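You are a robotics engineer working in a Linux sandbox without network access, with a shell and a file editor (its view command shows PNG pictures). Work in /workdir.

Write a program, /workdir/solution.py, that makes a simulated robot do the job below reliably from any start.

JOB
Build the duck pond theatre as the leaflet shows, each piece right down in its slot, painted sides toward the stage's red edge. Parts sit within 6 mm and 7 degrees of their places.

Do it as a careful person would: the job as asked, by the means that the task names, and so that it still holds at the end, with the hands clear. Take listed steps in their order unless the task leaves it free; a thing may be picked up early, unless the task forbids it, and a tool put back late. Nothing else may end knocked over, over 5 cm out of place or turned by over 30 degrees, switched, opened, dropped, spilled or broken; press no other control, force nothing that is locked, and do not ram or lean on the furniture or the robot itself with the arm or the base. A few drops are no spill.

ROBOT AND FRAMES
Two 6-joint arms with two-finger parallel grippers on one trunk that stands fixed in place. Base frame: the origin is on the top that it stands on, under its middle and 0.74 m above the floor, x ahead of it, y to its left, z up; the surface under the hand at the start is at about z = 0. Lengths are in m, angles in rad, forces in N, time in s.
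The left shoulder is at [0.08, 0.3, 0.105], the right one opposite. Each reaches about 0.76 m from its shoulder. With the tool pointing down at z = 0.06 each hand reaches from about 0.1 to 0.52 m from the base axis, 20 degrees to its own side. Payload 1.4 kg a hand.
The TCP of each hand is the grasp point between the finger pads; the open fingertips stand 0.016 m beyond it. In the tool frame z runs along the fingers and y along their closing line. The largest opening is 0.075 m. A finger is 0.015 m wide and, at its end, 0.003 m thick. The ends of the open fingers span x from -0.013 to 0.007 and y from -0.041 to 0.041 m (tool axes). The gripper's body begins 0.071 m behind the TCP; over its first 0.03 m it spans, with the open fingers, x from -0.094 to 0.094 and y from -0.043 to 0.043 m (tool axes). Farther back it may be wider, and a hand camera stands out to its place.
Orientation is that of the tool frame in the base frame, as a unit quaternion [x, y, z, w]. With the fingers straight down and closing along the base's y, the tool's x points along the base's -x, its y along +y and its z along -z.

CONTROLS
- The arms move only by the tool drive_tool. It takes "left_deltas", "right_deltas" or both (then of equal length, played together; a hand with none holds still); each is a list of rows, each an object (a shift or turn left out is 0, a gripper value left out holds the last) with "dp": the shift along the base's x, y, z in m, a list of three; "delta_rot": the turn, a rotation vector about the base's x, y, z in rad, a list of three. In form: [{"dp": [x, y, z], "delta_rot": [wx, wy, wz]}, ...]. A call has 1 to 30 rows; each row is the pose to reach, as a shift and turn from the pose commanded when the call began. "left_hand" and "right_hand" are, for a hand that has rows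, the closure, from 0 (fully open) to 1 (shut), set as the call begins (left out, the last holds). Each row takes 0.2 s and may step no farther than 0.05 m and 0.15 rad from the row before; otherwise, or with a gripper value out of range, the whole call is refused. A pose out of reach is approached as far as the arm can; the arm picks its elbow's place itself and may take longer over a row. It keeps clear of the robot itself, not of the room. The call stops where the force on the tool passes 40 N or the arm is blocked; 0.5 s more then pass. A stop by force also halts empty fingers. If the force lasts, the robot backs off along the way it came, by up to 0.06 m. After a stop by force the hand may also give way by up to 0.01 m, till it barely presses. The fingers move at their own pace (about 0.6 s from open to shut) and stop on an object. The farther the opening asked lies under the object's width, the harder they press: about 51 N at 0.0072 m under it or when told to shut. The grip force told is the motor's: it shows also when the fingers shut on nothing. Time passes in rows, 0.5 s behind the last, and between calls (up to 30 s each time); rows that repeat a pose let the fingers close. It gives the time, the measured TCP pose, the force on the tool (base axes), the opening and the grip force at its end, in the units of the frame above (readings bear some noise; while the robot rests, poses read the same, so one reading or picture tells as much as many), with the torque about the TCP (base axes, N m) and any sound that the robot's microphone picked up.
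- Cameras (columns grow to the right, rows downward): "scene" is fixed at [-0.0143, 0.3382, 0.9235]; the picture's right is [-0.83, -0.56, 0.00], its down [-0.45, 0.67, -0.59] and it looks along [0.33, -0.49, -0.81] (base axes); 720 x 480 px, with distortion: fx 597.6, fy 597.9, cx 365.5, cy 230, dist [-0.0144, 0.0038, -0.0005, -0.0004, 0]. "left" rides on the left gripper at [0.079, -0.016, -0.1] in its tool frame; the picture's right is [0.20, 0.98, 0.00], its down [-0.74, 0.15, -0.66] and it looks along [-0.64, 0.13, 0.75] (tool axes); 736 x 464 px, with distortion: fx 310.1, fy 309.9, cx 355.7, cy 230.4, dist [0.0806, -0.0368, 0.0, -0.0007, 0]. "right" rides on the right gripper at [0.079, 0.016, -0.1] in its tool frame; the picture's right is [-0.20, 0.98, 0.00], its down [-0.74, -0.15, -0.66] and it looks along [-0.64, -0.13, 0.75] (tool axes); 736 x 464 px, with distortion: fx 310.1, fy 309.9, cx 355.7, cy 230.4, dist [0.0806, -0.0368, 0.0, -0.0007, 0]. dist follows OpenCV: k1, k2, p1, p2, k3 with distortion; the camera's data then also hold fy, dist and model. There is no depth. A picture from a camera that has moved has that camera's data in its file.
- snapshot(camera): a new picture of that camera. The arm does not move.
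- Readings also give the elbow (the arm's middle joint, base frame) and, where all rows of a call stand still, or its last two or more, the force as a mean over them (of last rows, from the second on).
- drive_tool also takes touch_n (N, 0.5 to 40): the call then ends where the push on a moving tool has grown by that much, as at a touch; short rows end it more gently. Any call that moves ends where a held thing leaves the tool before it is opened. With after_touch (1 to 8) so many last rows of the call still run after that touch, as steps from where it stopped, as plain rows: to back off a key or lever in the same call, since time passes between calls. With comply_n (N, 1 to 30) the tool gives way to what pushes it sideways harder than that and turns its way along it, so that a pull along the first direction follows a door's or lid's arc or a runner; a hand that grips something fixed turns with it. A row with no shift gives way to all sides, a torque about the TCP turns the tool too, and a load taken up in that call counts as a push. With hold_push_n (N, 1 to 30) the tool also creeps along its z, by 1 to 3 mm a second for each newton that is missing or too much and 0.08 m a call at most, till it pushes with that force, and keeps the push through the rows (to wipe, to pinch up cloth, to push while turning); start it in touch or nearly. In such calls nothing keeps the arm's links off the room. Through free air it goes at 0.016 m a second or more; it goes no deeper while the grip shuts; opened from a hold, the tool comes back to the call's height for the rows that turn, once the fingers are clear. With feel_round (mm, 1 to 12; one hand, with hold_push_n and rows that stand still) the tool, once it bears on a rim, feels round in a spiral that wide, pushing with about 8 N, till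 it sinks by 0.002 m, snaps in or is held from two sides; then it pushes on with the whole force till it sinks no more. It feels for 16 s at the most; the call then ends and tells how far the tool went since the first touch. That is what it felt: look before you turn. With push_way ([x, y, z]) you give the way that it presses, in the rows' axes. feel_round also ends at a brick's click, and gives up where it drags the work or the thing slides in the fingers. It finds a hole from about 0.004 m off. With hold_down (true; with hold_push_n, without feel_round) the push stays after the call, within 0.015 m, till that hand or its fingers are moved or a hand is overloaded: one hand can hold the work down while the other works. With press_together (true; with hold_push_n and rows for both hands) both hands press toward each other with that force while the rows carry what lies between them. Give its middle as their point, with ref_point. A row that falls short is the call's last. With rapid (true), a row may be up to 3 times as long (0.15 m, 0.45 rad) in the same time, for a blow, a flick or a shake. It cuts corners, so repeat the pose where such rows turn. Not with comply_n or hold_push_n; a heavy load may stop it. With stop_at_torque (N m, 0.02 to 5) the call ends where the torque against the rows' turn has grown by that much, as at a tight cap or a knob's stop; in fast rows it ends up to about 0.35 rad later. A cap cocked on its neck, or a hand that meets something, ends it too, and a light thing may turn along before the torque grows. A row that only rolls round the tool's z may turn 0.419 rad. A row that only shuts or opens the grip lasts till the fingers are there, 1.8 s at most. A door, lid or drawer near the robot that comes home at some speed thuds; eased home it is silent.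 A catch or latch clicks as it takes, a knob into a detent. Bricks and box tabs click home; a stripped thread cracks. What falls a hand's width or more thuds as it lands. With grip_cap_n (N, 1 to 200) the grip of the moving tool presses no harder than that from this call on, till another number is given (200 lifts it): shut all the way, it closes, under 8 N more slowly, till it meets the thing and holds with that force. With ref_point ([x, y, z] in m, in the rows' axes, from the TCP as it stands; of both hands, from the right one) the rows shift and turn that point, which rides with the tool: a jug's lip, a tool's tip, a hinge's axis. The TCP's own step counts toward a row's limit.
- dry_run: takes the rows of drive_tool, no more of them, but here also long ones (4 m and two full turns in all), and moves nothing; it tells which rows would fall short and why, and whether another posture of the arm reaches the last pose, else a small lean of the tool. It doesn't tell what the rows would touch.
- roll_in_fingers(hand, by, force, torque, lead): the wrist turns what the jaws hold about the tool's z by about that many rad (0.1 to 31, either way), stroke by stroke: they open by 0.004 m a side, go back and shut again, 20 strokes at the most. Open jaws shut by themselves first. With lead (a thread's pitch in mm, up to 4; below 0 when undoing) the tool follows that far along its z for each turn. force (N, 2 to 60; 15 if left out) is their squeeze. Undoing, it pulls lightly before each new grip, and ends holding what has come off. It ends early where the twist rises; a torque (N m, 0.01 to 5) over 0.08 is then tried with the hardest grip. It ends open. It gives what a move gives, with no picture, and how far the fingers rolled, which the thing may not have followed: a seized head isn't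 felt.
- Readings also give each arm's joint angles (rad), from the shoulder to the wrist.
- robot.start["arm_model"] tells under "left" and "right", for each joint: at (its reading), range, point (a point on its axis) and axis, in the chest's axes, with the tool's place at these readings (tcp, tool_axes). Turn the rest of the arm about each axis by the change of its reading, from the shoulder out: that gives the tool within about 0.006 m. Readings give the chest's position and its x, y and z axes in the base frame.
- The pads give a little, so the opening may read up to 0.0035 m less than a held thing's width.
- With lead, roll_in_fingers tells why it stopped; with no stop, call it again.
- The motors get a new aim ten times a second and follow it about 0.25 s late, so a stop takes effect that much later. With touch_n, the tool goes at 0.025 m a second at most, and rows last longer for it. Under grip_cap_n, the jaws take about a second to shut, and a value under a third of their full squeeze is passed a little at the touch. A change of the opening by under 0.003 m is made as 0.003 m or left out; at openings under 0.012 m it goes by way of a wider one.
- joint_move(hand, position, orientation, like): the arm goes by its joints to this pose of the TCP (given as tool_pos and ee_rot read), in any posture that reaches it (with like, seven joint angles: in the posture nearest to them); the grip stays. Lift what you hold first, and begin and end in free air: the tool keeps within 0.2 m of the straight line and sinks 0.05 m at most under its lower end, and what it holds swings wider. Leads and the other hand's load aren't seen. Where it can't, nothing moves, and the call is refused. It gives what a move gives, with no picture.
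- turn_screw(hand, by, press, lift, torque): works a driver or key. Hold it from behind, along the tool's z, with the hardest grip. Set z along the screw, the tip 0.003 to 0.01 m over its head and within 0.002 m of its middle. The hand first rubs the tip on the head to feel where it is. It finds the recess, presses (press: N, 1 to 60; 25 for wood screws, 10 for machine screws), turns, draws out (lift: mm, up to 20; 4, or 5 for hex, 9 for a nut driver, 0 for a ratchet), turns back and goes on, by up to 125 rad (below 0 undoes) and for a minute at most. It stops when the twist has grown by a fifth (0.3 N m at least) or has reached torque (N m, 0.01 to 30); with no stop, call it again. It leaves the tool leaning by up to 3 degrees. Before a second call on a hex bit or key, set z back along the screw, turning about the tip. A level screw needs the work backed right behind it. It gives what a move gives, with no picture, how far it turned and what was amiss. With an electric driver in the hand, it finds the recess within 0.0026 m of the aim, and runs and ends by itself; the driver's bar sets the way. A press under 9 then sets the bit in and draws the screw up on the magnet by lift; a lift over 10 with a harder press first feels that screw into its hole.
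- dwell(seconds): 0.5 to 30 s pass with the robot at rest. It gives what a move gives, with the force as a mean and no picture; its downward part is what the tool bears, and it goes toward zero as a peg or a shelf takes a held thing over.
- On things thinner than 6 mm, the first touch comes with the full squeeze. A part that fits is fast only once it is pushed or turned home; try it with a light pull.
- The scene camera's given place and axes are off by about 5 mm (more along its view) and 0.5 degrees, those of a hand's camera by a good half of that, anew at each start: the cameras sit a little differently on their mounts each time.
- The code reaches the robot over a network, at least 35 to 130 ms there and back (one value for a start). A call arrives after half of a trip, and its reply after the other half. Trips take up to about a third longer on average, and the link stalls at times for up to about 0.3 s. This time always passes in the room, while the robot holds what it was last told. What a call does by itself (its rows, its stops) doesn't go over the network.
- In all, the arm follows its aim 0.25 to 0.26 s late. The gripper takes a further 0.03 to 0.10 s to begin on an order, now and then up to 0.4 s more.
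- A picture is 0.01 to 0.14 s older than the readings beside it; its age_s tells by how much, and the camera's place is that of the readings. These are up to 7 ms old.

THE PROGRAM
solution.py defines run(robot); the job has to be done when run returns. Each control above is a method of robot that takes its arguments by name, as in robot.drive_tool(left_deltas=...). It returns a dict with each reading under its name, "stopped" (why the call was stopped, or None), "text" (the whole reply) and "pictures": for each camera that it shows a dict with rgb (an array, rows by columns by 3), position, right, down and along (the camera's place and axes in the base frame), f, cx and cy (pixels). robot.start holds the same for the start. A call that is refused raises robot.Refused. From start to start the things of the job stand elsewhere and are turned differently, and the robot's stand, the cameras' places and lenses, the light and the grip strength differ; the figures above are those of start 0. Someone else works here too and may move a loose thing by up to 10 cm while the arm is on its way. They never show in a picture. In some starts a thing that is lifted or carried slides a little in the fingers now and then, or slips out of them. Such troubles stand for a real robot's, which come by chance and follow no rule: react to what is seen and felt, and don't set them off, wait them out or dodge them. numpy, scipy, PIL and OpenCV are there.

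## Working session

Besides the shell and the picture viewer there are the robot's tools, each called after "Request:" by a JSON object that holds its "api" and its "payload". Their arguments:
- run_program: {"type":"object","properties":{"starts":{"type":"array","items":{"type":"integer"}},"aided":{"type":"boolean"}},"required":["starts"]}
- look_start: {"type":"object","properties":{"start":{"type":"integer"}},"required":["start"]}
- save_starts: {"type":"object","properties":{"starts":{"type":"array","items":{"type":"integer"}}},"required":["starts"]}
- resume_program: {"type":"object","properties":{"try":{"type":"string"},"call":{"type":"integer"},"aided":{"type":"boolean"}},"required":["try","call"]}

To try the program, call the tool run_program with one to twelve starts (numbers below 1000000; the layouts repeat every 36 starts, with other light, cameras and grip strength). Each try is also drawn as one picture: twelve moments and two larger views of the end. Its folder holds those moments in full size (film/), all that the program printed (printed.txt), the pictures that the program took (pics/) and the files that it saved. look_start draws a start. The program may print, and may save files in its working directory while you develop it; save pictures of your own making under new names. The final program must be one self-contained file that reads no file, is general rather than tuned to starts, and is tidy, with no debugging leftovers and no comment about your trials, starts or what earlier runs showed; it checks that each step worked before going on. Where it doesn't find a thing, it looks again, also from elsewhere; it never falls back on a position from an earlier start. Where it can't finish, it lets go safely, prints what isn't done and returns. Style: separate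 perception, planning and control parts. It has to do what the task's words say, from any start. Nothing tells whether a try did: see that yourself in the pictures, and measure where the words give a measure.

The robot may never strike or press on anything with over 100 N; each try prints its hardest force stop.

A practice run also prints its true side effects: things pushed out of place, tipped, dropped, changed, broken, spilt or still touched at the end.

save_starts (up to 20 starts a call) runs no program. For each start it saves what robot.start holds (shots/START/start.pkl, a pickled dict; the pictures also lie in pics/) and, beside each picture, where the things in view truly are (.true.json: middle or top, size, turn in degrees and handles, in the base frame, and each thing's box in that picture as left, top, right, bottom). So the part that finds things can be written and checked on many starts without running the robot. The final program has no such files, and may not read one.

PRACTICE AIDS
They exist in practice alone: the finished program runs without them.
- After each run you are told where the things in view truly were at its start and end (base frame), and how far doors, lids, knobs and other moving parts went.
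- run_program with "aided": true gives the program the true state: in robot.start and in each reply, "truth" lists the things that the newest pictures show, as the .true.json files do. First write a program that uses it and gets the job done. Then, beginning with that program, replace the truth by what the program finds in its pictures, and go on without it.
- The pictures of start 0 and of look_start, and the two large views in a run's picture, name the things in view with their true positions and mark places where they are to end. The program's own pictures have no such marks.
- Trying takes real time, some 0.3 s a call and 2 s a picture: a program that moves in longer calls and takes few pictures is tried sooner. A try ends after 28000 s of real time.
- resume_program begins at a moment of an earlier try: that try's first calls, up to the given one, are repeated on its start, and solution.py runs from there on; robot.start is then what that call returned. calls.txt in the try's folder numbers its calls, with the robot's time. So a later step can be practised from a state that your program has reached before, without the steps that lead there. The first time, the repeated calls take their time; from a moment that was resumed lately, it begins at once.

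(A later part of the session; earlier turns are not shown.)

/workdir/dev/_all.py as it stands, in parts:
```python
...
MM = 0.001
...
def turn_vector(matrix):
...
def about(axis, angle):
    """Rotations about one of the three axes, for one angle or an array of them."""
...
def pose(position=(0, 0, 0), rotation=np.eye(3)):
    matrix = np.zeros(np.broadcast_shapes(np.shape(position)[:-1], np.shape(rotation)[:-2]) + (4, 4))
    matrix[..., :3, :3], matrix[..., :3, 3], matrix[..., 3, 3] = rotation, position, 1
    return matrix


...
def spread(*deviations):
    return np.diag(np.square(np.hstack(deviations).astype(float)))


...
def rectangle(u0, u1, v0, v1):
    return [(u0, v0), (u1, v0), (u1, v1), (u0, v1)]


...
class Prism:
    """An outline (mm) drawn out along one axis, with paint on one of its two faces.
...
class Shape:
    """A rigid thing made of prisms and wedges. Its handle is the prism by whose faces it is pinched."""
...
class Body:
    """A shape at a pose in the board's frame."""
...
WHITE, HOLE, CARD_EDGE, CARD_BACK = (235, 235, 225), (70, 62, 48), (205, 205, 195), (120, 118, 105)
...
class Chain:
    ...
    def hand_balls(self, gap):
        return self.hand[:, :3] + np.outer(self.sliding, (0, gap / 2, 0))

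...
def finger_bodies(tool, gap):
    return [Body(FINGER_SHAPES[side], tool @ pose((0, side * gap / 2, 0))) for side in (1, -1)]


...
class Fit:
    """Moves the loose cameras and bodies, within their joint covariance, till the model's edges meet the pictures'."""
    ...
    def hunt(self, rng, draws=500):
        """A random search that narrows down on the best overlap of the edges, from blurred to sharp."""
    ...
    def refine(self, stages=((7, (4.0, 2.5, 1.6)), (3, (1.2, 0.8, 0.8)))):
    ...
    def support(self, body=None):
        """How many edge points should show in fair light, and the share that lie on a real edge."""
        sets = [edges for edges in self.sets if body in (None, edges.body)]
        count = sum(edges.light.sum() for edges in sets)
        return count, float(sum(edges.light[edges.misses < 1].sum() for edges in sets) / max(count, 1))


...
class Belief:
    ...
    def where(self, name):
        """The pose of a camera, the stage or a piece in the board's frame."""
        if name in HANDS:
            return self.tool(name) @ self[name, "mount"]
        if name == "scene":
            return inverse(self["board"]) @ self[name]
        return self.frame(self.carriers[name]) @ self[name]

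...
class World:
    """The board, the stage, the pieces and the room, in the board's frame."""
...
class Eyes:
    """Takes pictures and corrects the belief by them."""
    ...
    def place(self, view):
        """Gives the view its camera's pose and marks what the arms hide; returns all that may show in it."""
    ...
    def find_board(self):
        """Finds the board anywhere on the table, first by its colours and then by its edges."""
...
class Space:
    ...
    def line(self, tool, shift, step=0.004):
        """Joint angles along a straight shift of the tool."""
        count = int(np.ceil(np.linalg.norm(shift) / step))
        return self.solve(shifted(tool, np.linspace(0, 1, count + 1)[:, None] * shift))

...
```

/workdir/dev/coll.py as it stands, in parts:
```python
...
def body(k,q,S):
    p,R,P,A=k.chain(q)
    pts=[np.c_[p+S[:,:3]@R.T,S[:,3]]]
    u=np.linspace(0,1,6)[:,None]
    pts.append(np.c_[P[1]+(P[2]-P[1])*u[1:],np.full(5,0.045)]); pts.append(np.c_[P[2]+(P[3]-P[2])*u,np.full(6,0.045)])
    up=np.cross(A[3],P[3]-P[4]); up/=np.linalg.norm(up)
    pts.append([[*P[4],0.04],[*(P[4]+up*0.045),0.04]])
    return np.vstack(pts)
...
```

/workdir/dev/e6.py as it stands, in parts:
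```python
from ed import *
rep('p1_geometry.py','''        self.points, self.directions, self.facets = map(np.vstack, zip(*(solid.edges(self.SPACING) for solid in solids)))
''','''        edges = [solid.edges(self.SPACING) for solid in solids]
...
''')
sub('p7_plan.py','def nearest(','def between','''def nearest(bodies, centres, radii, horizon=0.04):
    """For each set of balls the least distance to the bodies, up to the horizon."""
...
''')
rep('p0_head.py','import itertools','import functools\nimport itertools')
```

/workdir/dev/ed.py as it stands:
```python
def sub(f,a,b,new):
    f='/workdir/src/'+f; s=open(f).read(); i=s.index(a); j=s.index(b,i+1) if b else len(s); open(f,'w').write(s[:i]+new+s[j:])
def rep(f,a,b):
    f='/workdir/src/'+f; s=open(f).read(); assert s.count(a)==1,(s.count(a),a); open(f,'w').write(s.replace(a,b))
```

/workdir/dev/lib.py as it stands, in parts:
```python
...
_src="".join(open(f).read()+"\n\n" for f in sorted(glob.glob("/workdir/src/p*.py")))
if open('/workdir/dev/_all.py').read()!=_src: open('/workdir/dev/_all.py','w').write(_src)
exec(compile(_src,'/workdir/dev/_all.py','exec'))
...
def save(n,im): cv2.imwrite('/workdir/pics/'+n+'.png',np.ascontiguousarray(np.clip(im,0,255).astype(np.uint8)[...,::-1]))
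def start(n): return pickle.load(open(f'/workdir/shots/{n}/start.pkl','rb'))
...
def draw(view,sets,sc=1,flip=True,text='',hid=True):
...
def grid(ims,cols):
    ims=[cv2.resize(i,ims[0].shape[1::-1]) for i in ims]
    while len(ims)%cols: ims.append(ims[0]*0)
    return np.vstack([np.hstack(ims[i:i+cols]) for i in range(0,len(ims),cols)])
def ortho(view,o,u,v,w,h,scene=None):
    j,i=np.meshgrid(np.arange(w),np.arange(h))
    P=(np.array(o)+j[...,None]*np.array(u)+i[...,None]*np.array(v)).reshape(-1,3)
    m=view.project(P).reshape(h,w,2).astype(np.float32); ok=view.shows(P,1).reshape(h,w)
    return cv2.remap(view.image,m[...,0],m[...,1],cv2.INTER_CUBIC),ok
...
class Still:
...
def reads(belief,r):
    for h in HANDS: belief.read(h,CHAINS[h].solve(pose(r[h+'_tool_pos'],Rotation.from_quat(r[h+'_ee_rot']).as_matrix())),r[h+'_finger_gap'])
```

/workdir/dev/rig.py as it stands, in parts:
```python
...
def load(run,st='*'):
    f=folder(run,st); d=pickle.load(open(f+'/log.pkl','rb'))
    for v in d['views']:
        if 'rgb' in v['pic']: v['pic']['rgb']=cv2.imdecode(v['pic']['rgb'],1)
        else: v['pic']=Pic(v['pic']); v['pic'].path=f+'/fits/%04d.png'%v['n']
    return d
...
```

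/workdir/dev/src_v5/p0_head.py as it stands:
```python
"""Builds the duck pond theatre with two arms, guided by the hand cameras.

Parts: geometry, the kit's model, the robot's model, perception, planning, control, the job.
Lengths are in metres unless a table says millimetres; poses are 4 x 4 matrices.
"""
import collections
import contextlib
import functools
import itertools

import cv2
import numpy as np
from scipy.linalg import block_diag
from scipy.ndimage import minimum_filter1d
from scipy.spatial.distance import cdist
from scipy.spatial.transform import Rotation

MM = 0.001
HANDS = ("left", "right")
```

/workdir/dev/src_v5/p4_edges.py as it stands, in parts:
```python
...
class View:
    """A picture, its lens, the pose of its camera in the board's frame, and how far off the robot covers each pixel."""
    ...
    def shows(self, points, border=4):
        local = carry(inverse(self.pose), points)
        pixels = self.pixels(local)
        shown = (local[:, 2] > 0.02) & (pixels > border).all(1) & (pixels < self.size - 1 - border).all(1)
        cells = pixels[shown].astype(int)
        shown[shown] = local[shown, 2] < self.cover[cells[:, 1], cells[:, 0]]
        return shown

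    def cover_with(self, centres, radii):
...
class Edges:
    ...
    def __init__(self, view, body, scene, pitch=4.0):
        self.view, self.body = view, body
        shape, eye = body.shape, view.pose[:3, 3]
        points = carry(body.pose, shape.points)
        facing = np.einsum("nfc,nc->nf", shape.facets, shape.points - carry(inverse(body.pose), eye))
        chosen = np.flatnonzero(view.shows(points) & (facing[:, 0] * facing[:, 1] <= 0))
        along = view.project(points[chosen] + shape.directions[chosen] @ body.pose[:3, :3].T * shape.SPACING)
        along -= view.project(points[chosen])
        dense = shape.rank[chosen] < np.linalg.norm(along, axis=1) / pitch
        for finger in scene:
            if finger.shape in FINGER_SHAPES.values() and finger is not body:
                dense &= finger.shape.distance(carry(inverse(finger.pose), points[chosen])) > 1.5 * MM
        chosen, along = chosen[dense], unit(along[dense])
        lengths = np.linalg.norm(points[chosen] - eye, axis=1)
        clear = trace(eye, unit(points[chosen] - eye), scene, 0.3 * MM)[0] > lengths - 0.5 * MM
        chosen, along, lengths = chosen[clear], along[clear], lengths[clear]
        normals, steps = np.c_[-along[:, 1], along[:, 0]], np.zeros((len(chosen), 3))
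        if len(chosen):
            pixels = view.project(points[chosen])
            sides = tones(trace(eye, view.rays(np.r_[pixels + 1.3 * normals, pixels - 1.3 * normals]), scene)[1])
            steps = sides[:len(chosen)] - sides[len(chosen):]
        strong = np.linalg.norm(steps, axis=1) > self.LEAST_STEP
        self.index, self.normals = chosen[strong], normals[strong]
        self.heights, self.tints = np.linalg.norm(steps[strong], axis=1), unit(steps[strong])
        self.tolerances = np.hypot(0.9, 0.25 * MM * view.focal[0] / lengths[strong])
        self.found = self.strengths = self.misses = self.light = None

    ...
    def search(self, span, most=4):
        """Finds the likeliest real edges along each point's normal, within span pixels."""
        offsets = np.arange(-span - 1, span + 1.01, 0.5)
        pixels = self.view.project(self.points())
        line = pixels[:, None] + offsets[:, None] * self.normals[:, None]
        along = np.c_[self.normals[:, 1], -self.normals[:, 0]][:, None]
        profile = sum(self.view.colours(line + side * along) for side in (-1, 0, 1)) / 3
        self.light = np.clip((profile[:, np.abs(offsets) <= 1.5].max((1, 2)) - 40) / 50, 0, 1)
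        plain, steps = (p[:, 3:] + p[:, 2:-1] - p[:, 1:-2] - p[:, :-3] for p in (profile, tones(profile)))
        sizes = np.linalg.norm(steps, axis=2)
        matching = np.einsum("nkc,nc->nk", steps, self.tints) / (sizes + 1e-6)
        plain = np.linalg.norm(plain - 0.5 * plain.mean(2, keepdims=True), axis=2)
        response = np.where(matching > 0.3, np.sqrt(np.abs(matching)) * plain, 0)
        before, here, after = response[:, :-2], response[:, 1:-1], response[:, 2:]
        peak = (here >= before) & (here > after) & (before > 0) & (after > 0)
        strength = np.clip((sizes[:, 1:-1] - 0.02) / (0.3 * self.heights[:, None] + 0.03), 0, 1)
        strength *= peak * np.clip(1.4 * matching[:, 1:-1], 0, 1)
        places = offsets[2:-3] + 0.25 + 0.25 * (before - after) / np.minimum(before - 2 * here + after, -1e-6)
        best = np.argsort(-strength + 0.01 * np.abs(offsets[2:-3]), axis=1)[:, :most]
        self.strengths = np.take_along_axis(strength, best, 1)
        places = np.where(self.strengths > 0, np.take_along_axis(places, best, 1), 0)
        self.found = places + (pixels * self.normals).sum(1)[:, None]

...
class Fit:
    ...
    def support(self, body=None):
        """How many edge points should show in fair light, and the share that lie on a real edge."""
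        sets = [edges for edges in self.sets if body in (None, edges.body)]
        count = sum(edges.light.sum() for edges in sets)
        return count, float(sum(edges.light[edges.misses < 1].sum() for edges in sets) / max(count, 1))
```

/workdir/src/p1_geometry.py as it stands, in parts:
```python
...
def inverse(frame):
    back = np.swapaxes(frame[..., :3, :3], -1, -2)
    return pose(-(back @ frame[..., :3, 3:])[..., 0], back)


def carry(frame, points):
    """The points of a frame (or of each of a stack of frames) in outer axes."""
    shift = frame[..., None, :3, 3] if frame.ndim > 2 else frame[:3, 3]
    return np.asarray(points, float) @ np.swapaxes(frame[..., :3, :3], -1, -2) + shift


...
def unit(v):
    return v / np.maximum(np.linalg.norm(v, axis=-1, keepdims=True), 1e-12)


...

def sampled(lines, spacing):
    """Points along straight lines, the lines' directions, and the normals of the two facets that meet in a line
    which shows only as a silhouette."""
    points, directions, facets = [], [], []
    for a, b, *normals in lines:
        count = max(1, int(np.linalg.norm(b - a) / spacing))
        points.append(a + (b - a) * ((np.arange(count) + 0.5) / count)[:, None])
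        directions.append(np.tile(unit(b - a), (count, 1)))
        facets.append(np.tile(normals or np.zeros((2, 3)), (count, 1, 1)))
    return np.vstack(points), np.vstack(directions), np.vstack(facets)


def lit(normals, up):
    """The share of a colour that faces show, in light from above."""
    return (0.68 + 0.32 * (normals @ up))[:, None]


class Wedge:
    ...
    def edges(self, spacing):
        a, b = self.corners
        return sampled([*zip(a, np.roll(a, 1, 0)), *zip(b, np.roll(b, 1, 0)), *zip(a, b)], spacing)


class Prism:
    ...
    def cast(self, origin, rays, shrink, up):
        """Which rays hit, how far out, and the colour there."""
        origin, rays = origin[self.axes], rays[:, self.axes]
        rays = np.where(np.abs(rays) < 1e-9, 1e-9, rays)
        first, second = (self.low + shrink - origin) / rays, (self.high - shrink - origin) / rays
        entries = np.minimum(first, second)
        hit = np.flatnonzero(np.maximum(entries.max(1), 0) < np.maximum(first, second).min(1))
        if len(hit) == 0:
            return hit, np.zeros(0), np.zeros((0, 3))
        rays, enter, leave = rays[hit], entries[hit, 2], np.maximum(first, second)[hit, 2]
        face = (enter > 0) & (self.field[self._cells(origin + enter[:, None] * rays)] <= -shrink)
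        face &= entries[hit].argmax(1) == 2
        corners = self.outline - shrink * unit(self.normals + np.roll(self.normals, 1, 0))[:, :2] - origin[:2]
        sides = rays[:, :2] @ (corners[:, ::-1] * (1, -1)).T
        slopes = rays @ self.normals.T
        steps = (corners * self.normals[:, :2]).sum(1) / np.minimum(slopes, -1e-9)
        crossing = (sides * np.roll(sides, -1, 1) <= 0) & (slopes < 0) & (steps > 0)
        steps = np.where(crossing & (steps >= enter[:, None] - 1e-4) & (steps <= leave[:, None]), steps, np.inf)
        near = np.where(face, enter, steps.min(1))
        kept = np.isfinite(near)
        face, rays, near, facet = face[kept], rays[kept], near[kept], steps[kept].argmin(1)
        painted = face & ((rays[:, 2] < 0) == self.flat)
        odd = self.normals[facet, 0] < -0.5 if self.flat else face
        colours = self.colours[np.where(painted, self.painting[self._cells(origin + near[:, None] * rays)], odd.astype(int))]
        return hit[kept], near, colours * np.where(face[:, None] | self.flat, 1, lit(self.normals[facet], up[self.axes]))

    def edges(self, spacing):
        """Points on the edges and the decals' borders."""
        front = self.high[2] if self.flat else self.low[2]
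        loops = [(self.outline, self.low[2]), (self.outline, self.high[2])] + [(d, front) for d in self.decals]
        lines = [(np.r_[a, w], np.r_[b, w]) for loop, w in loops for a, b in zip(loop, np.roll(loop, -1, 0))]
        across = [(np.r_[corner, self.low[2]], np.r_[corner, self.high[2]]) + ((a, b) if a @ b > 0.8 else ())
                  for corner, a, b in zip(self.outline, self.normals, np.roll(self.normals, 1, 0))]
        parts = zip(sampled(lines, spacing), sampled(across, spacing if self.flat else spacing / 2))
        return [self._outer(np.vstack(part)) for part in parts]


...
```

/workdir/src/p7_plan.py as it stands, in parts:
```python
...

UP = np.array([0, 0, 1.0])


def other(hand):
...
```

View /workdir/pics/a.png

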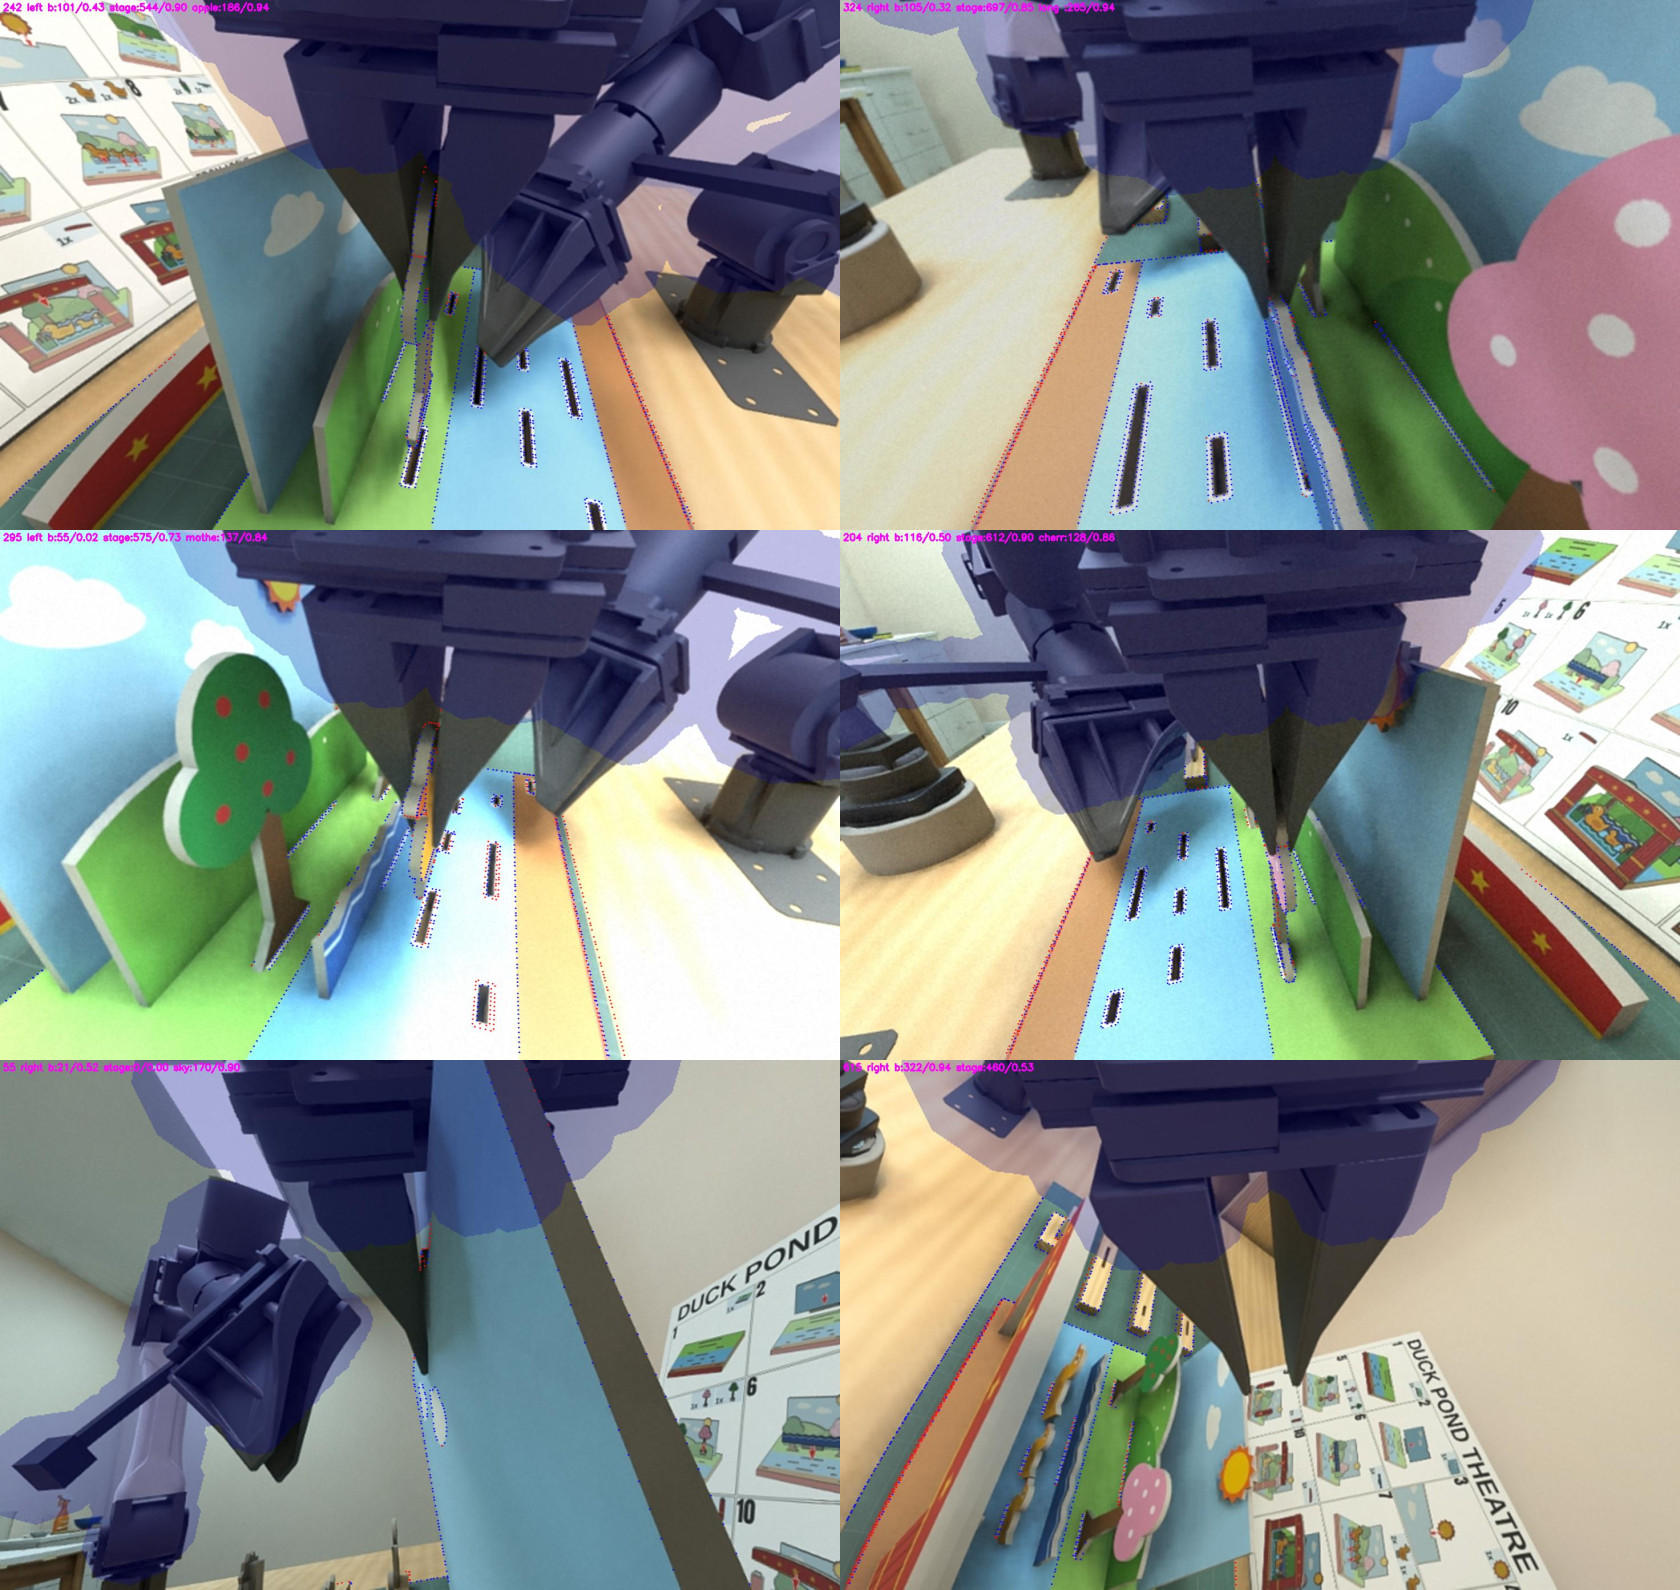

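```bash
cd /workdir; cat > dev/t61.py <<'E'
import sys; sys.path.insert(0,'/workdir/dev')
from lib import *
import lib
lib.SAY=lambda *a:None
ims=[]; B={}
for n in [k for k in range(36) if k not in (17,18)]:
    st=start(n); w=World(); e=Eyes(Still(st),w); reads(w.belief,st); ok=e.find_board(); v=e.last_view; e.place(v)
    B[n]=(w.belief['board'],v.pose.copy())
    l=np.radians(20); up=np.array([np.sin(l),0,np.cos(l)])
    im,m=ortho(v,np.array([0.25,0.35,0])+0.34*up,(0,-0.0025,0),-0.0025*up,280,150)
    im=im*m[...,None]; im=np.ascontiguousarray(np.clip(im,0,255).astype(np.uint8)); cv2.putText(im,str(n),(3,14),0,.5,(255,0,255),2)
    for y in (0.2,0,-0.2): cv2.line(im,(int((0.35-y)/.0025),130),(int((0.35-y)/.0025),150),(255,0,0))
    cv2.line(im,(0,136),(280,136),(0,0,255)); ims.append(im)
pickle.dump(B,open('/workdir/dev/boards.pkl','wb'))
save('a',grid(ims,6))
E
python3 dev/t61.py && echo ok
```

```text
ok
```

View /workdir/pics/a.png

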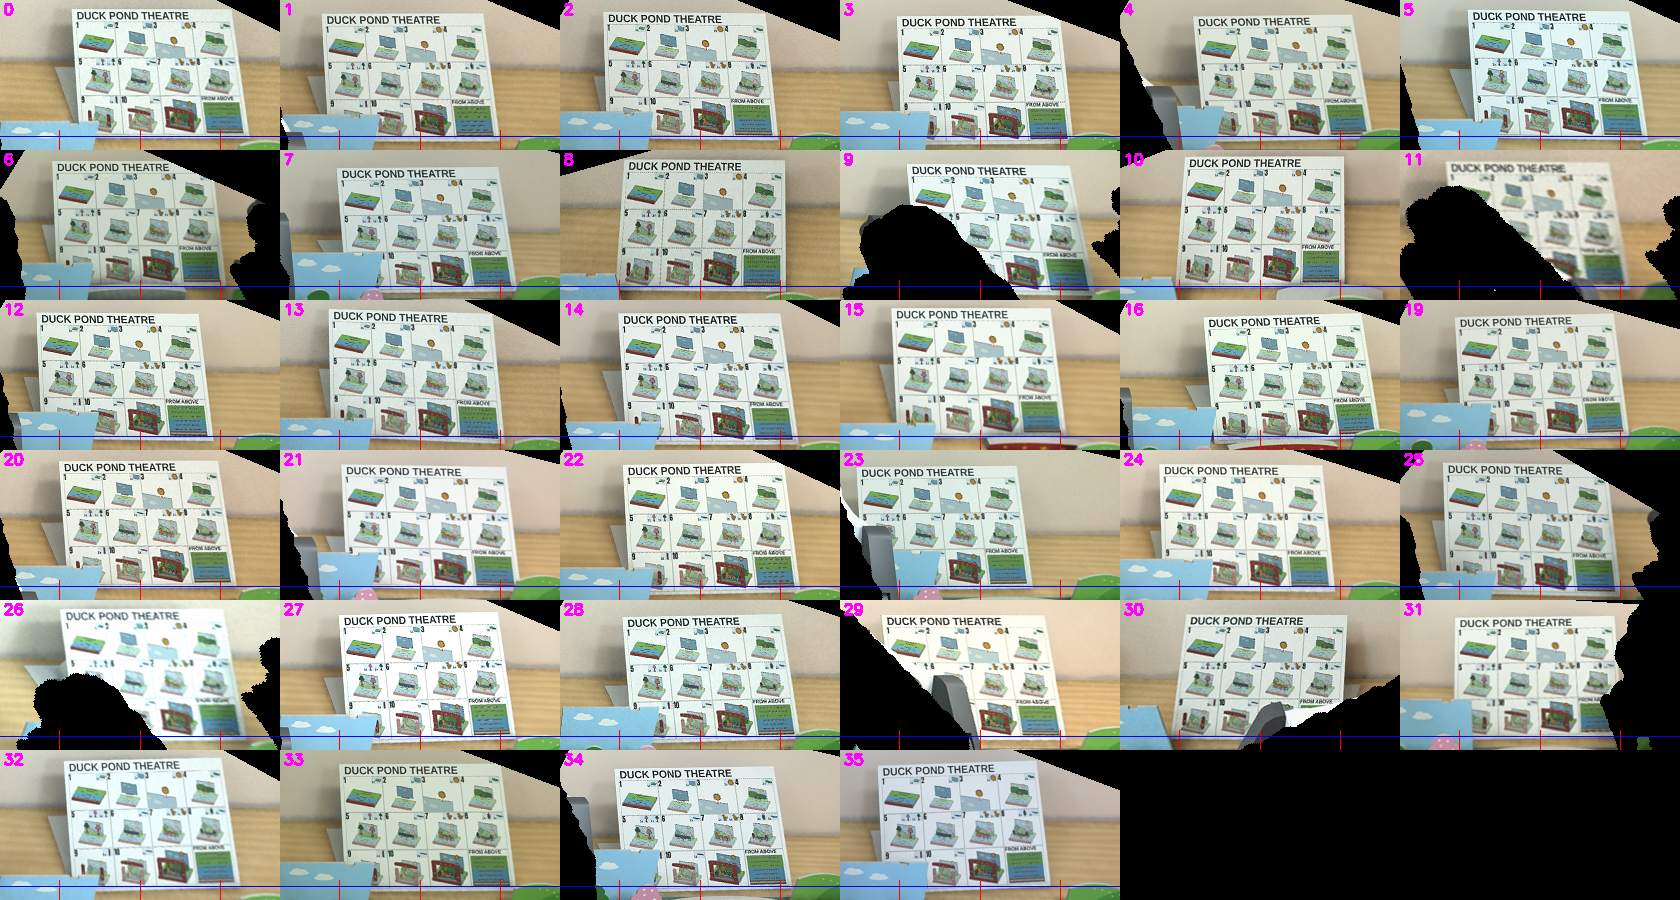

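```bash
cd /workdir; cat > dev/t62.py <<'E'
import sys; sys.path.insert(0,'/workdir/dev')
from lib import *
import lib
lib.SAY=lambda *a:None
shape=Shape([Prism(rectangle(-210,210,0,297),(0,1),(235,240,230),WHITE)])
ims=[]
for n in [k for k in range(36) if k not in (17,18)]:
    st=start(n); w=World(); e=Eyes(Still(st),w); reads(w.belief,st); ok=e.find_board(); v=e.last_view; scene=e.place(v)
    best=None
    for y in (-0.06,-0.02,0.02,0.06):
        b=Body(shape,pose((0.245,y,0),about(1,0.45)))
        f=Fit([v],[b],scene+[b],[b],spread(0.006,0.02,0.0,0.0,0.05,0.02)); f.hunt(e.rng); f.refine()
        if best is None or f.support()[1]>best[0].support()[1]: best=f,b
    f,b=best; print(n,'%d %.2f'%f.support(),(b.pose[:3,3]*1000).round(1),turn_vector(b.pose).round(3))
    if n in (0,6,10,15): ims.append(draw(v,f.sets,1.2,False,str(n)))
save('a',grid(ims,2))
E
python3 dev/t62.py && echo ok
```

```text
0 260 0.78 [248.3 -61.1   0. ] [ 0.002  0.574 -0.01 ]
1 263 0.70 [240.6  22.4   0. ] [ 0.005  0.542 -0.024]
2 322 0.62 [245.8  24.4   0. ] [ 0.01   0.543 -0.044]
3 307 0.61 [232.3  -8.4   0. ] [ 0.005  0.541 -0.021]
4 290 0.62 [238.2 -61.3   0. ] [-0.004  0.51   0.018]
5 259 0.68 [247.9 -50.5   0. ] [ 0.009  0.541 -0.038]
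6 300 0.61 [252.   -2.5   0. ] [ 0.006  0.556 -0.024]
7 284 0.63 [231.7 -16.2   0. ] [-0.001  0.521  0.005]
8 314 0.78 [240.4  -3.5   0. ] [ 0.002  0.584 -0.008]
9 181 0.78 [245.4 -48.2   0. ] [ 0.004  0.474 -0.017]
10 330 0.72 [248.4  -0.6   0. ] [-0.001  0.58   0.002]
11 90 0.85 [249.  -11.2   0. ] [ 0.002  0.518 -0.009]
12 303 0.64 [244.6  37.4   0. ] [ 0.009  0.546 -0.041]
13 278 0.78 [241.7   9.2   0. ] [ 0.011  0.622 -0.047]
14 259 0.75 [232.9 -22.6   0. ] [ 0.001  0.588 -0.003]
15 267 0.72 [254.8  -3.    0. ] [ 0.     0.525 -0.   ]
16 302 0.54 [243.2 -89.    0. ] [-0.004  0.543  0.016]
19 312 0.59 [241.2  -9.    0. ] [-0.01   0.502  0.043]
20 256 0.72 [250.7 -29.5   0. ] [ 0.004  0.54  -0.016]
21 300 0.59 [241.6 -24.6   0. ] [ 0.008  0.503 -0.035]
22 267 0.84 [234.2 -31.1   0. ] [-0.003  0.585  0.012]
23 284 0.53 [246.   85.1   0. ] [ 0.005  0.549 -0.022]
24 313 0.60 [240.2  35.7   0. ] [ 0.01   0.543 -0.043]
25 272 0.78 [231.5  23.2   0. ] [ 0.005  0.597 -0.022]
26 127 0.70 [244.4 -47.2   0. ] [ 0.003  0.534 -0.013]
27 263 0.67 [240.3 -22.8   0. ] [-0.001  0.54   0.006]
28 298 0.58 [240.3 -34.2   0. ] [-0.001  0.545  0.005]
29 171 0.76 [248.2   2.5   0. ] [ 0.005  0.534 -0.021]
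30 225 0.69 [246.    7.1   0. ] [-0.006  0.545  0.027]
31 223 0.60 [244.7   5.    0. ] [-0.006  0.501  0.027]
32 259 0.78 [243.6 -40.8   0. ] [-0.006  0.579  0.027]
33 308 0.62 [240.1 -19.5   0. ] [ 0.005  0.544 -0.023]
34 293 0.54 [242.3 -14.5   0. ] [-0.     0.546  0.   ]
35 323 0.57 [242.8  36.6   0. ] [-0.005  0.537  0.023]
ok
```

```bash
cd /workdir; cat > dev/t62.py <<'E'
import sys; sys.path.insert(0,'/workdir/dev')
from lib import *
import lib
lib.SAY=lambda *a:None
V={}
for n in (0,8,10,13,22,25,32,2):
    st=start(n); w=World(); e=Eyes(Still(st),w); reads(w.belief,st); ok=e.find_board(); v=e.last_view; V[n]=(v,e.place(v))
Y={0:-61,8:-3,10:0,13:9,22:-31,25:23,32:-41,2:24}
for W,H in itertools.product((400,410,420,430),(280,290,297,305)):
    shape=Shape([Prism(rectangle(-W/2,W/2,0,H),(0,1),(235,240,230),WHITE)]); R=[]
    for n,(v,scene) in V.items():
        b=Body(shape,pose((0.243,Y[n]*MM,0),about(1,0.56)))
        f=Fit([v],[b],scene+[b],[b],spread(0.006,0.006,0.0,0.0,0.04,0.015)); f.hunt(e.rng,200); f.refine()
        R.append([f.support()[1],b.pose[0,3]*1000,*turn_vector(b.pose)[1:]])
    print(W,H,np.mean(R,0),np.std(R,0))
E
python3 dev/t62.py && echo ok
```

```text
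400 280 [  0.4713 248.0714   0.5132  -0.0046] [0.1898 8.017  0.0332 0.0186]
400 290 [  0.6288 245.7465   0.5906  -0.004 ] [0.1452 7.5975 0.0943 0.0191]
400 297 [  0.6513 241.2191   0.5974  -0.0076] [0.0706 5.9223 0.0185 0.022 ]
400 305 [  0.6806 240.7359   0.4868  -0.004 ] [0.0452 5.6713 0.0089 0.0186]
410 280 [  0.5046 248.0479   0.5051  -0.0043] [0.1802 7.9678 0.0456 0.0185]
410 290 [  0.5636 244.1665   0.6022  -0.0084] [0.1324 4.1351 0.0898 0.018 ]
410 297 [  0.696  241.2451   0.5982  -0.0077] [0.0641 5.7672 0.0174 0.0221]
410 305 [  0.7559 240.6677   0.4875  -0.0036] [0.0873 5.6865 0.0081 0.0187]
420 280 [  0.5716 244.1965   0.5118  -0.0069] [0.0802 7.0308 0.0183 0.0168]
420 290 [  0.5729 242.1937   0.5564  -0.0152] [0.0995 5.3894 0.0721 0.0181]
420 297 [  0.7307 241.2459   0.5977  -0.0079] [0.063  5.7317 0.0171 0.0223]
420 305 [  0.9367 240.584    0.4895  -0.0032] [0.0279 5.6363 0.0066 0.0184]
430 280 [  0.5335 247.6841   0.5755  -0.0056] [0.123  7.3956 0.0186 0.0193]
430 290 [  0.6893 247.1642   0.586   -0.0038] [0.1795 5.6568 0.0736 0.0191]
430 297 [  0.7625 241.2669   0.5987  -0.0079] [0.0772 5.7016 0.0152 0.0219]
430 305 [  0.8252 240.7409   0.4874  -0.0034] [0.0258 5.6656 0.0083 0.0185]
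ok
```

```bash
cd /workdir; cat > dev/t62.py <<'E'
import sys; sys.path.insert(0,'/workdir/dev')
from lib import *
import lib
lib.SAY=lambda *a:None
shape=Shape([Prism(rectangle(-210,210,0,305),(0,1),(235,240,230),WHITE)])
R=[]
for n in [k for k in range(36) if k not in (17,18)]+[42,78,360006,82,360010,51,87,52,88]:
    st=start(n); w=World(); e=Eyes(Still(st),w); reads(w.belief,st); ok=e.find_board(); v=e.last_view; scene=e.place(v)
    best=None
    for y in (-0.08,-0.04,0,0.04,0.08):
        b=Body(shape,pose((0.243,y,0),about(1,0.489)))
        f=Fit([v],[b],scene+[b],[b],spread(0.008,0.02,0.0,0.0,0.005,0.025)); f.hunt(e.rng,200); f.refine()
        if best is None or f.support()[1]>best[0].support()[1]: best=f,b
    f,b=best; yaw=np.arctan2(-b.pose[0,1],b.pose[1,1]); R.append('%d:%.2f x%.0f y%.0f %.0f'%(n,f.support()[1],*(b.pose[:2,3]*1000),yaw*1000))
print(' | '.join(R))
E
python3 dev/t62.py && echo ok
```

```text
0:0.90 x247 y-54 -1 | 1:0.93 x236 y26 5 | 2:0.94 x241 y26 -11 | 3:0.95 x229 y-7 10 | 4:0.55 x238 y-59 22 | 5:0.86 x244 y-45 -15 | 6:0.84 x247 y0 6 | 7:0.58 x231 y-13 17 | 8:0.99 x240 y-3 -7 | 9:0.90 x232 y-43 -15 | 10:0.92 x248 y-0 3 | 11:0.96 x241 y-0 -3 | 12:0.93 x239 y41 -9 | 13:0.95 x241 y15 -39 | 14:0.91 x232 y-15 0 | 15:0.89 x248 y0 1 | 16:0.66 x234 y-83 47 | 19:0.58 x241 y-8 45 | 20:0.88 x246 y-24 10 | 21:0.58 x242 y-24 -33 | 22:0.93 x233 y-25 19 | 23:0.67 x235 y89 28 | 24:0.90 x235 y37 -5 | 25:0.95 x231 y29 -18 | 26:0.79 x241 y-39 -3 | 27:0.91 x237 y-19 33 | 28:0.88 x235 y-28 39 | 29:0.88 x237 y17 2 | 30:0.90 x238 y3 -15 | 31:0.60 x245 y5 30 | 32:0.93 x243 y-35 28 | 33:0.93 x237 y-16 9 | 34:0.56 x236 y-9 35 | 35:0.94 x240 y37 53 | 42:0.81 x246 y0 4 | 78:0.71 x246 y0 5 | 360006:0.86 x247 y0 3 | 82:0.80 x246 y0 5 | 360010:0.92 x249 y-0 3 | 51:0.87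 x248 y1 1 | 87:0.73 x243 y1 4 | 52:0.81 x237 y-83 45 | 88:0.86 x236 y-82 45
ok
```

```bash
cd /workdir; cp -r src dev/src_v6; cat > /tmp/e.py <<'E'
import sys; sys.path.insert(0,'/workdir/dev')
from ed import *
sub('p1_geometry.py','def sampled(','    points, directions','''def sampled(lines, spacing):
    """Points along straight lines, the lines' directions, and two normals for each: those of the facets that meet
    in a line which shows only as a silhouette, or that of the face which a line is painted on."""
''')
rep('p1_geometry.py','''        front = self.high[2] if self.flat else self.low[2]
        loops = [(self.outline, self.low[2]), (self.outline, self.high[2])] + [(d, front) for d in self.decals]
        lines = [(np.r_[a, w], np.r_[b, w]) for loop, w in loops for a, b in zip(loop, np.roll(loop, -1, 0))]
''','''        painted = (self.high[2],) if self.flat else (self.low[2], (0, 0, -1), (0, 0, 0))
        loops = [(self.outline, self.low[2]), (self.outline, self.high[2])] + [(decal, *painted) for decal in self.decals]
        lines = [(np.r_[a, w], np.r_[b, w], *normals) for loop, w, *normals in loops for a, b in zip(loop, np.roll(loop, -1, 0))]
''')
rep('p1_geometry.py','''        return hit[kept], near, colours * np.where(face[:, None] | self.flat, 1, lit(self.normals[facet], up[self.axes]))
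''','''        light = lit(np.where(face[:, None], -np.sign(rays) * (0, 0, 1), self.normals[facet]), up[self.axes])
        return hit[kept], near, colours * (1 if self.flat else light / np.where(face[:, None], SIDE_LIGHT, 1))
''')
rep('p1_geometry.py','''    return (0.68 + 0.32 * (normals @ up))[:, None]''','''    return (SIDE_LIGHT + (1 - SIDE_LIGHT) * (normals @ up))[:, None]''')
rep('p0_head.py','''MM = 0.001
''','''MM = 0.001
UP = np.array([0, 0, 1.0])
SIDE_LIGHT = 0.68
''')
rep('p7_plan.py','''UP = np.array([0, 0, 1.0])

''','')
rep('p4_edges.py','''        facing = np.einsum("nfc,nc->nf", shape.facets, shape.points - carry(inverse(body.pose), eye))
        chosen = np.flatnonzero(view.shows(points) & (facing[:, 0] * facing[:, 1] <= 0))
''','''        first, second = np.einsum("nfc,nc->fn", shape.facets, unit(shape.points - carry(inverse(body.pose), eye)))
        grazed = (first != 0) & (second == 0) & (first > -0.16)
        chosen = np.flatnonzero(view.shows(points) & (first * second <= 0) & ~grazed)
''')
rep('p4_edges.py','''        self.light = np.clip((profile[:, np.abs(offsets) <= 1.5].max((1, 2)) - 40) / 50, 0, 1)
''','''        close = profile[:, np.abs(offsets) <= 1.5]
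        self.clarity = np.clip([(close.max((1, 2)) - 40) / 50, (250 - close.min((1, 2))) / 25, (self.heights - 0.1) / 0.15], 0, 1).prod(0)
''')
rep('p4_edges.py','self.misses = self.light = None','self.misses = self.clarity = None')
rep('p4_edges.py','''should show in fair light, and''','''should show clearly, and''')
rep('p4_edges.py','sum(edges.light.sum() for','sum(edges.clarity.sum() for')
rep('p4_edges.py','sum(edges.light[edges','sum(edges.clarity[edges')
E
cat > dev/t63.py <<'E'
"""support of each target at the logged final poses"""
import sys; sys.path.insert(0,'/workdir/dev')
from rig import *
R=collections.defaultdict(list); w=World()
for st in (108020,720021,10819):
    d=load(17,st); last={}
    for v in d['views']:
        if len(v['targets'])>2 and v['tools']: last.setdefault((v['n'],v['targets'][2]),v)
    for (n,name),v in last.items():
        if name not in ('first duckling','second duckling','left reed','mother duck','sun','arch'): continue
        view=View(v['pic']); view.pose=v['pose']
        for k,p in w.pieces.items(): p.pose=v['pieces'][k]
        w.stage.pose=v['stage']; scene=[w.board,w.stage,*w.pieces.values()]
        for h in HANDS:
            scene+=finger_bodies(v['tools'][h],v['gaps'][h]); ch=CHAINS[h]; k=ch.hand[:,2]<(-0.05 if h==v['camera'] else -0.04)
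            balls=carry(v['tools'][h],ch.hand_balls(v['gaps'][h])); k&=np.linalg.norm(balls-view.pose[:3,3],axis=1)>ch.hand[:,3]+0.03
            view.cover_with(balls[k],ch.hand[k,3]+0.006)
        p=w.pieces[name]; f=Fit([view],[p],scene,[p],spread([1e-4]*3,[1e-3]*3)).refine(((3,(0.8,)),))
        face=abs(unit(p.pose[:3,3]-view.pose[:3,3])@p.pose[:3,0])>0.3
        R[name,face].append(f.support())
for k,x in sorted(R.items()):
    x=np.array(x); y=x[x[:,0]>=12]; print(k,len(x),len(y),'count',np.percentile(x[:,0],[10,50]).round(),'share',np.percentile(y[:,1],[0,10,50]).round(2))
E
python3 dev/t63.py; python3 /tmp/e.py; python3 dev/t63.py
```

```text
('arch', np.False_) 50 50 count [166. 225.] share [0.76 0.83 0.89]
('arch', np.True_) 4 4 count [372. 376.] share [0.89 0.91 0.95]
('first duckling', np.False_) 61 61 count [25. 37.] share [0.33 0.45 0.66]
('first duckling', np.True_) 24 24 count [23. 56.] share [0.7  0.73 0.85]
('left reed', np.False_) 28 28 count [ 95. 107.] share [0.67 0.75 0.8 ]
('left reed', np.True_) 14 14 count [32. 51.] share [0.78 0.81 0.89]
('mother duck', np.False_) 38 38 count [111. 136.] share [0.72 0.75 0.81]
('mother duck', np.True_) 12 12 count [109. 134.] share [0.73 0.78 0.87]
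('second duckling', np.False_) 32 32 count [48. 62.] share [0.49 0.58 0.64]
('second duckling', np.True_) 13 13 count [62. 94.] share [0.81 0.83 0.89]
('sun', np.False_) 40 38 count [52. 71.] share [0.49 0.59 0.7 ]
('sun', np.True_) 63 63 count [66. 94.] share [0.67 0.73 0.8 ]
('arch', np.False_) 50 50 count [ 90. 136.] share [0.73 0.82 0.9 ]
('arch', np.True_) 4 4 count [363. 368.] share [0.9  0.91 0.96]
('first duckling', np.False_) 61 60 count [23. 32.] share [0.38 0.48 0.72]
('first duckling', np.True_) 24 24 count [23. 55.] share [0.71 0.75 0.86]
('left reed', np.False_) 28 28 count [69. 76.] share [0.73 0.75 0.82]
('left reed', np.True_) 14 14 count [32. 51.] share [0.8  0.81 0.9 ]
('mother duck', np.False_) 38 38 count [ 88. 113.] share [0.68 0.73 0.81]
('mother duck', np.True_) 12 12 count [107. 133.] share [0.74 0.78 0.87]
('second duckling', np.False_) 32 32 count [39. 58.] share [0.54 0.62 0.7 ]
('second duckling', np.True_) 13 13 count [61. 94.] share [0.82 0.83 0.9 ]
('sun', np.False_) 40 38 count [41. 53.] share [0.45 0.61 0.73]
('sun', np.True_) 63 63 count [62. 91.] share [0.68 0.74 0.8 ]
```

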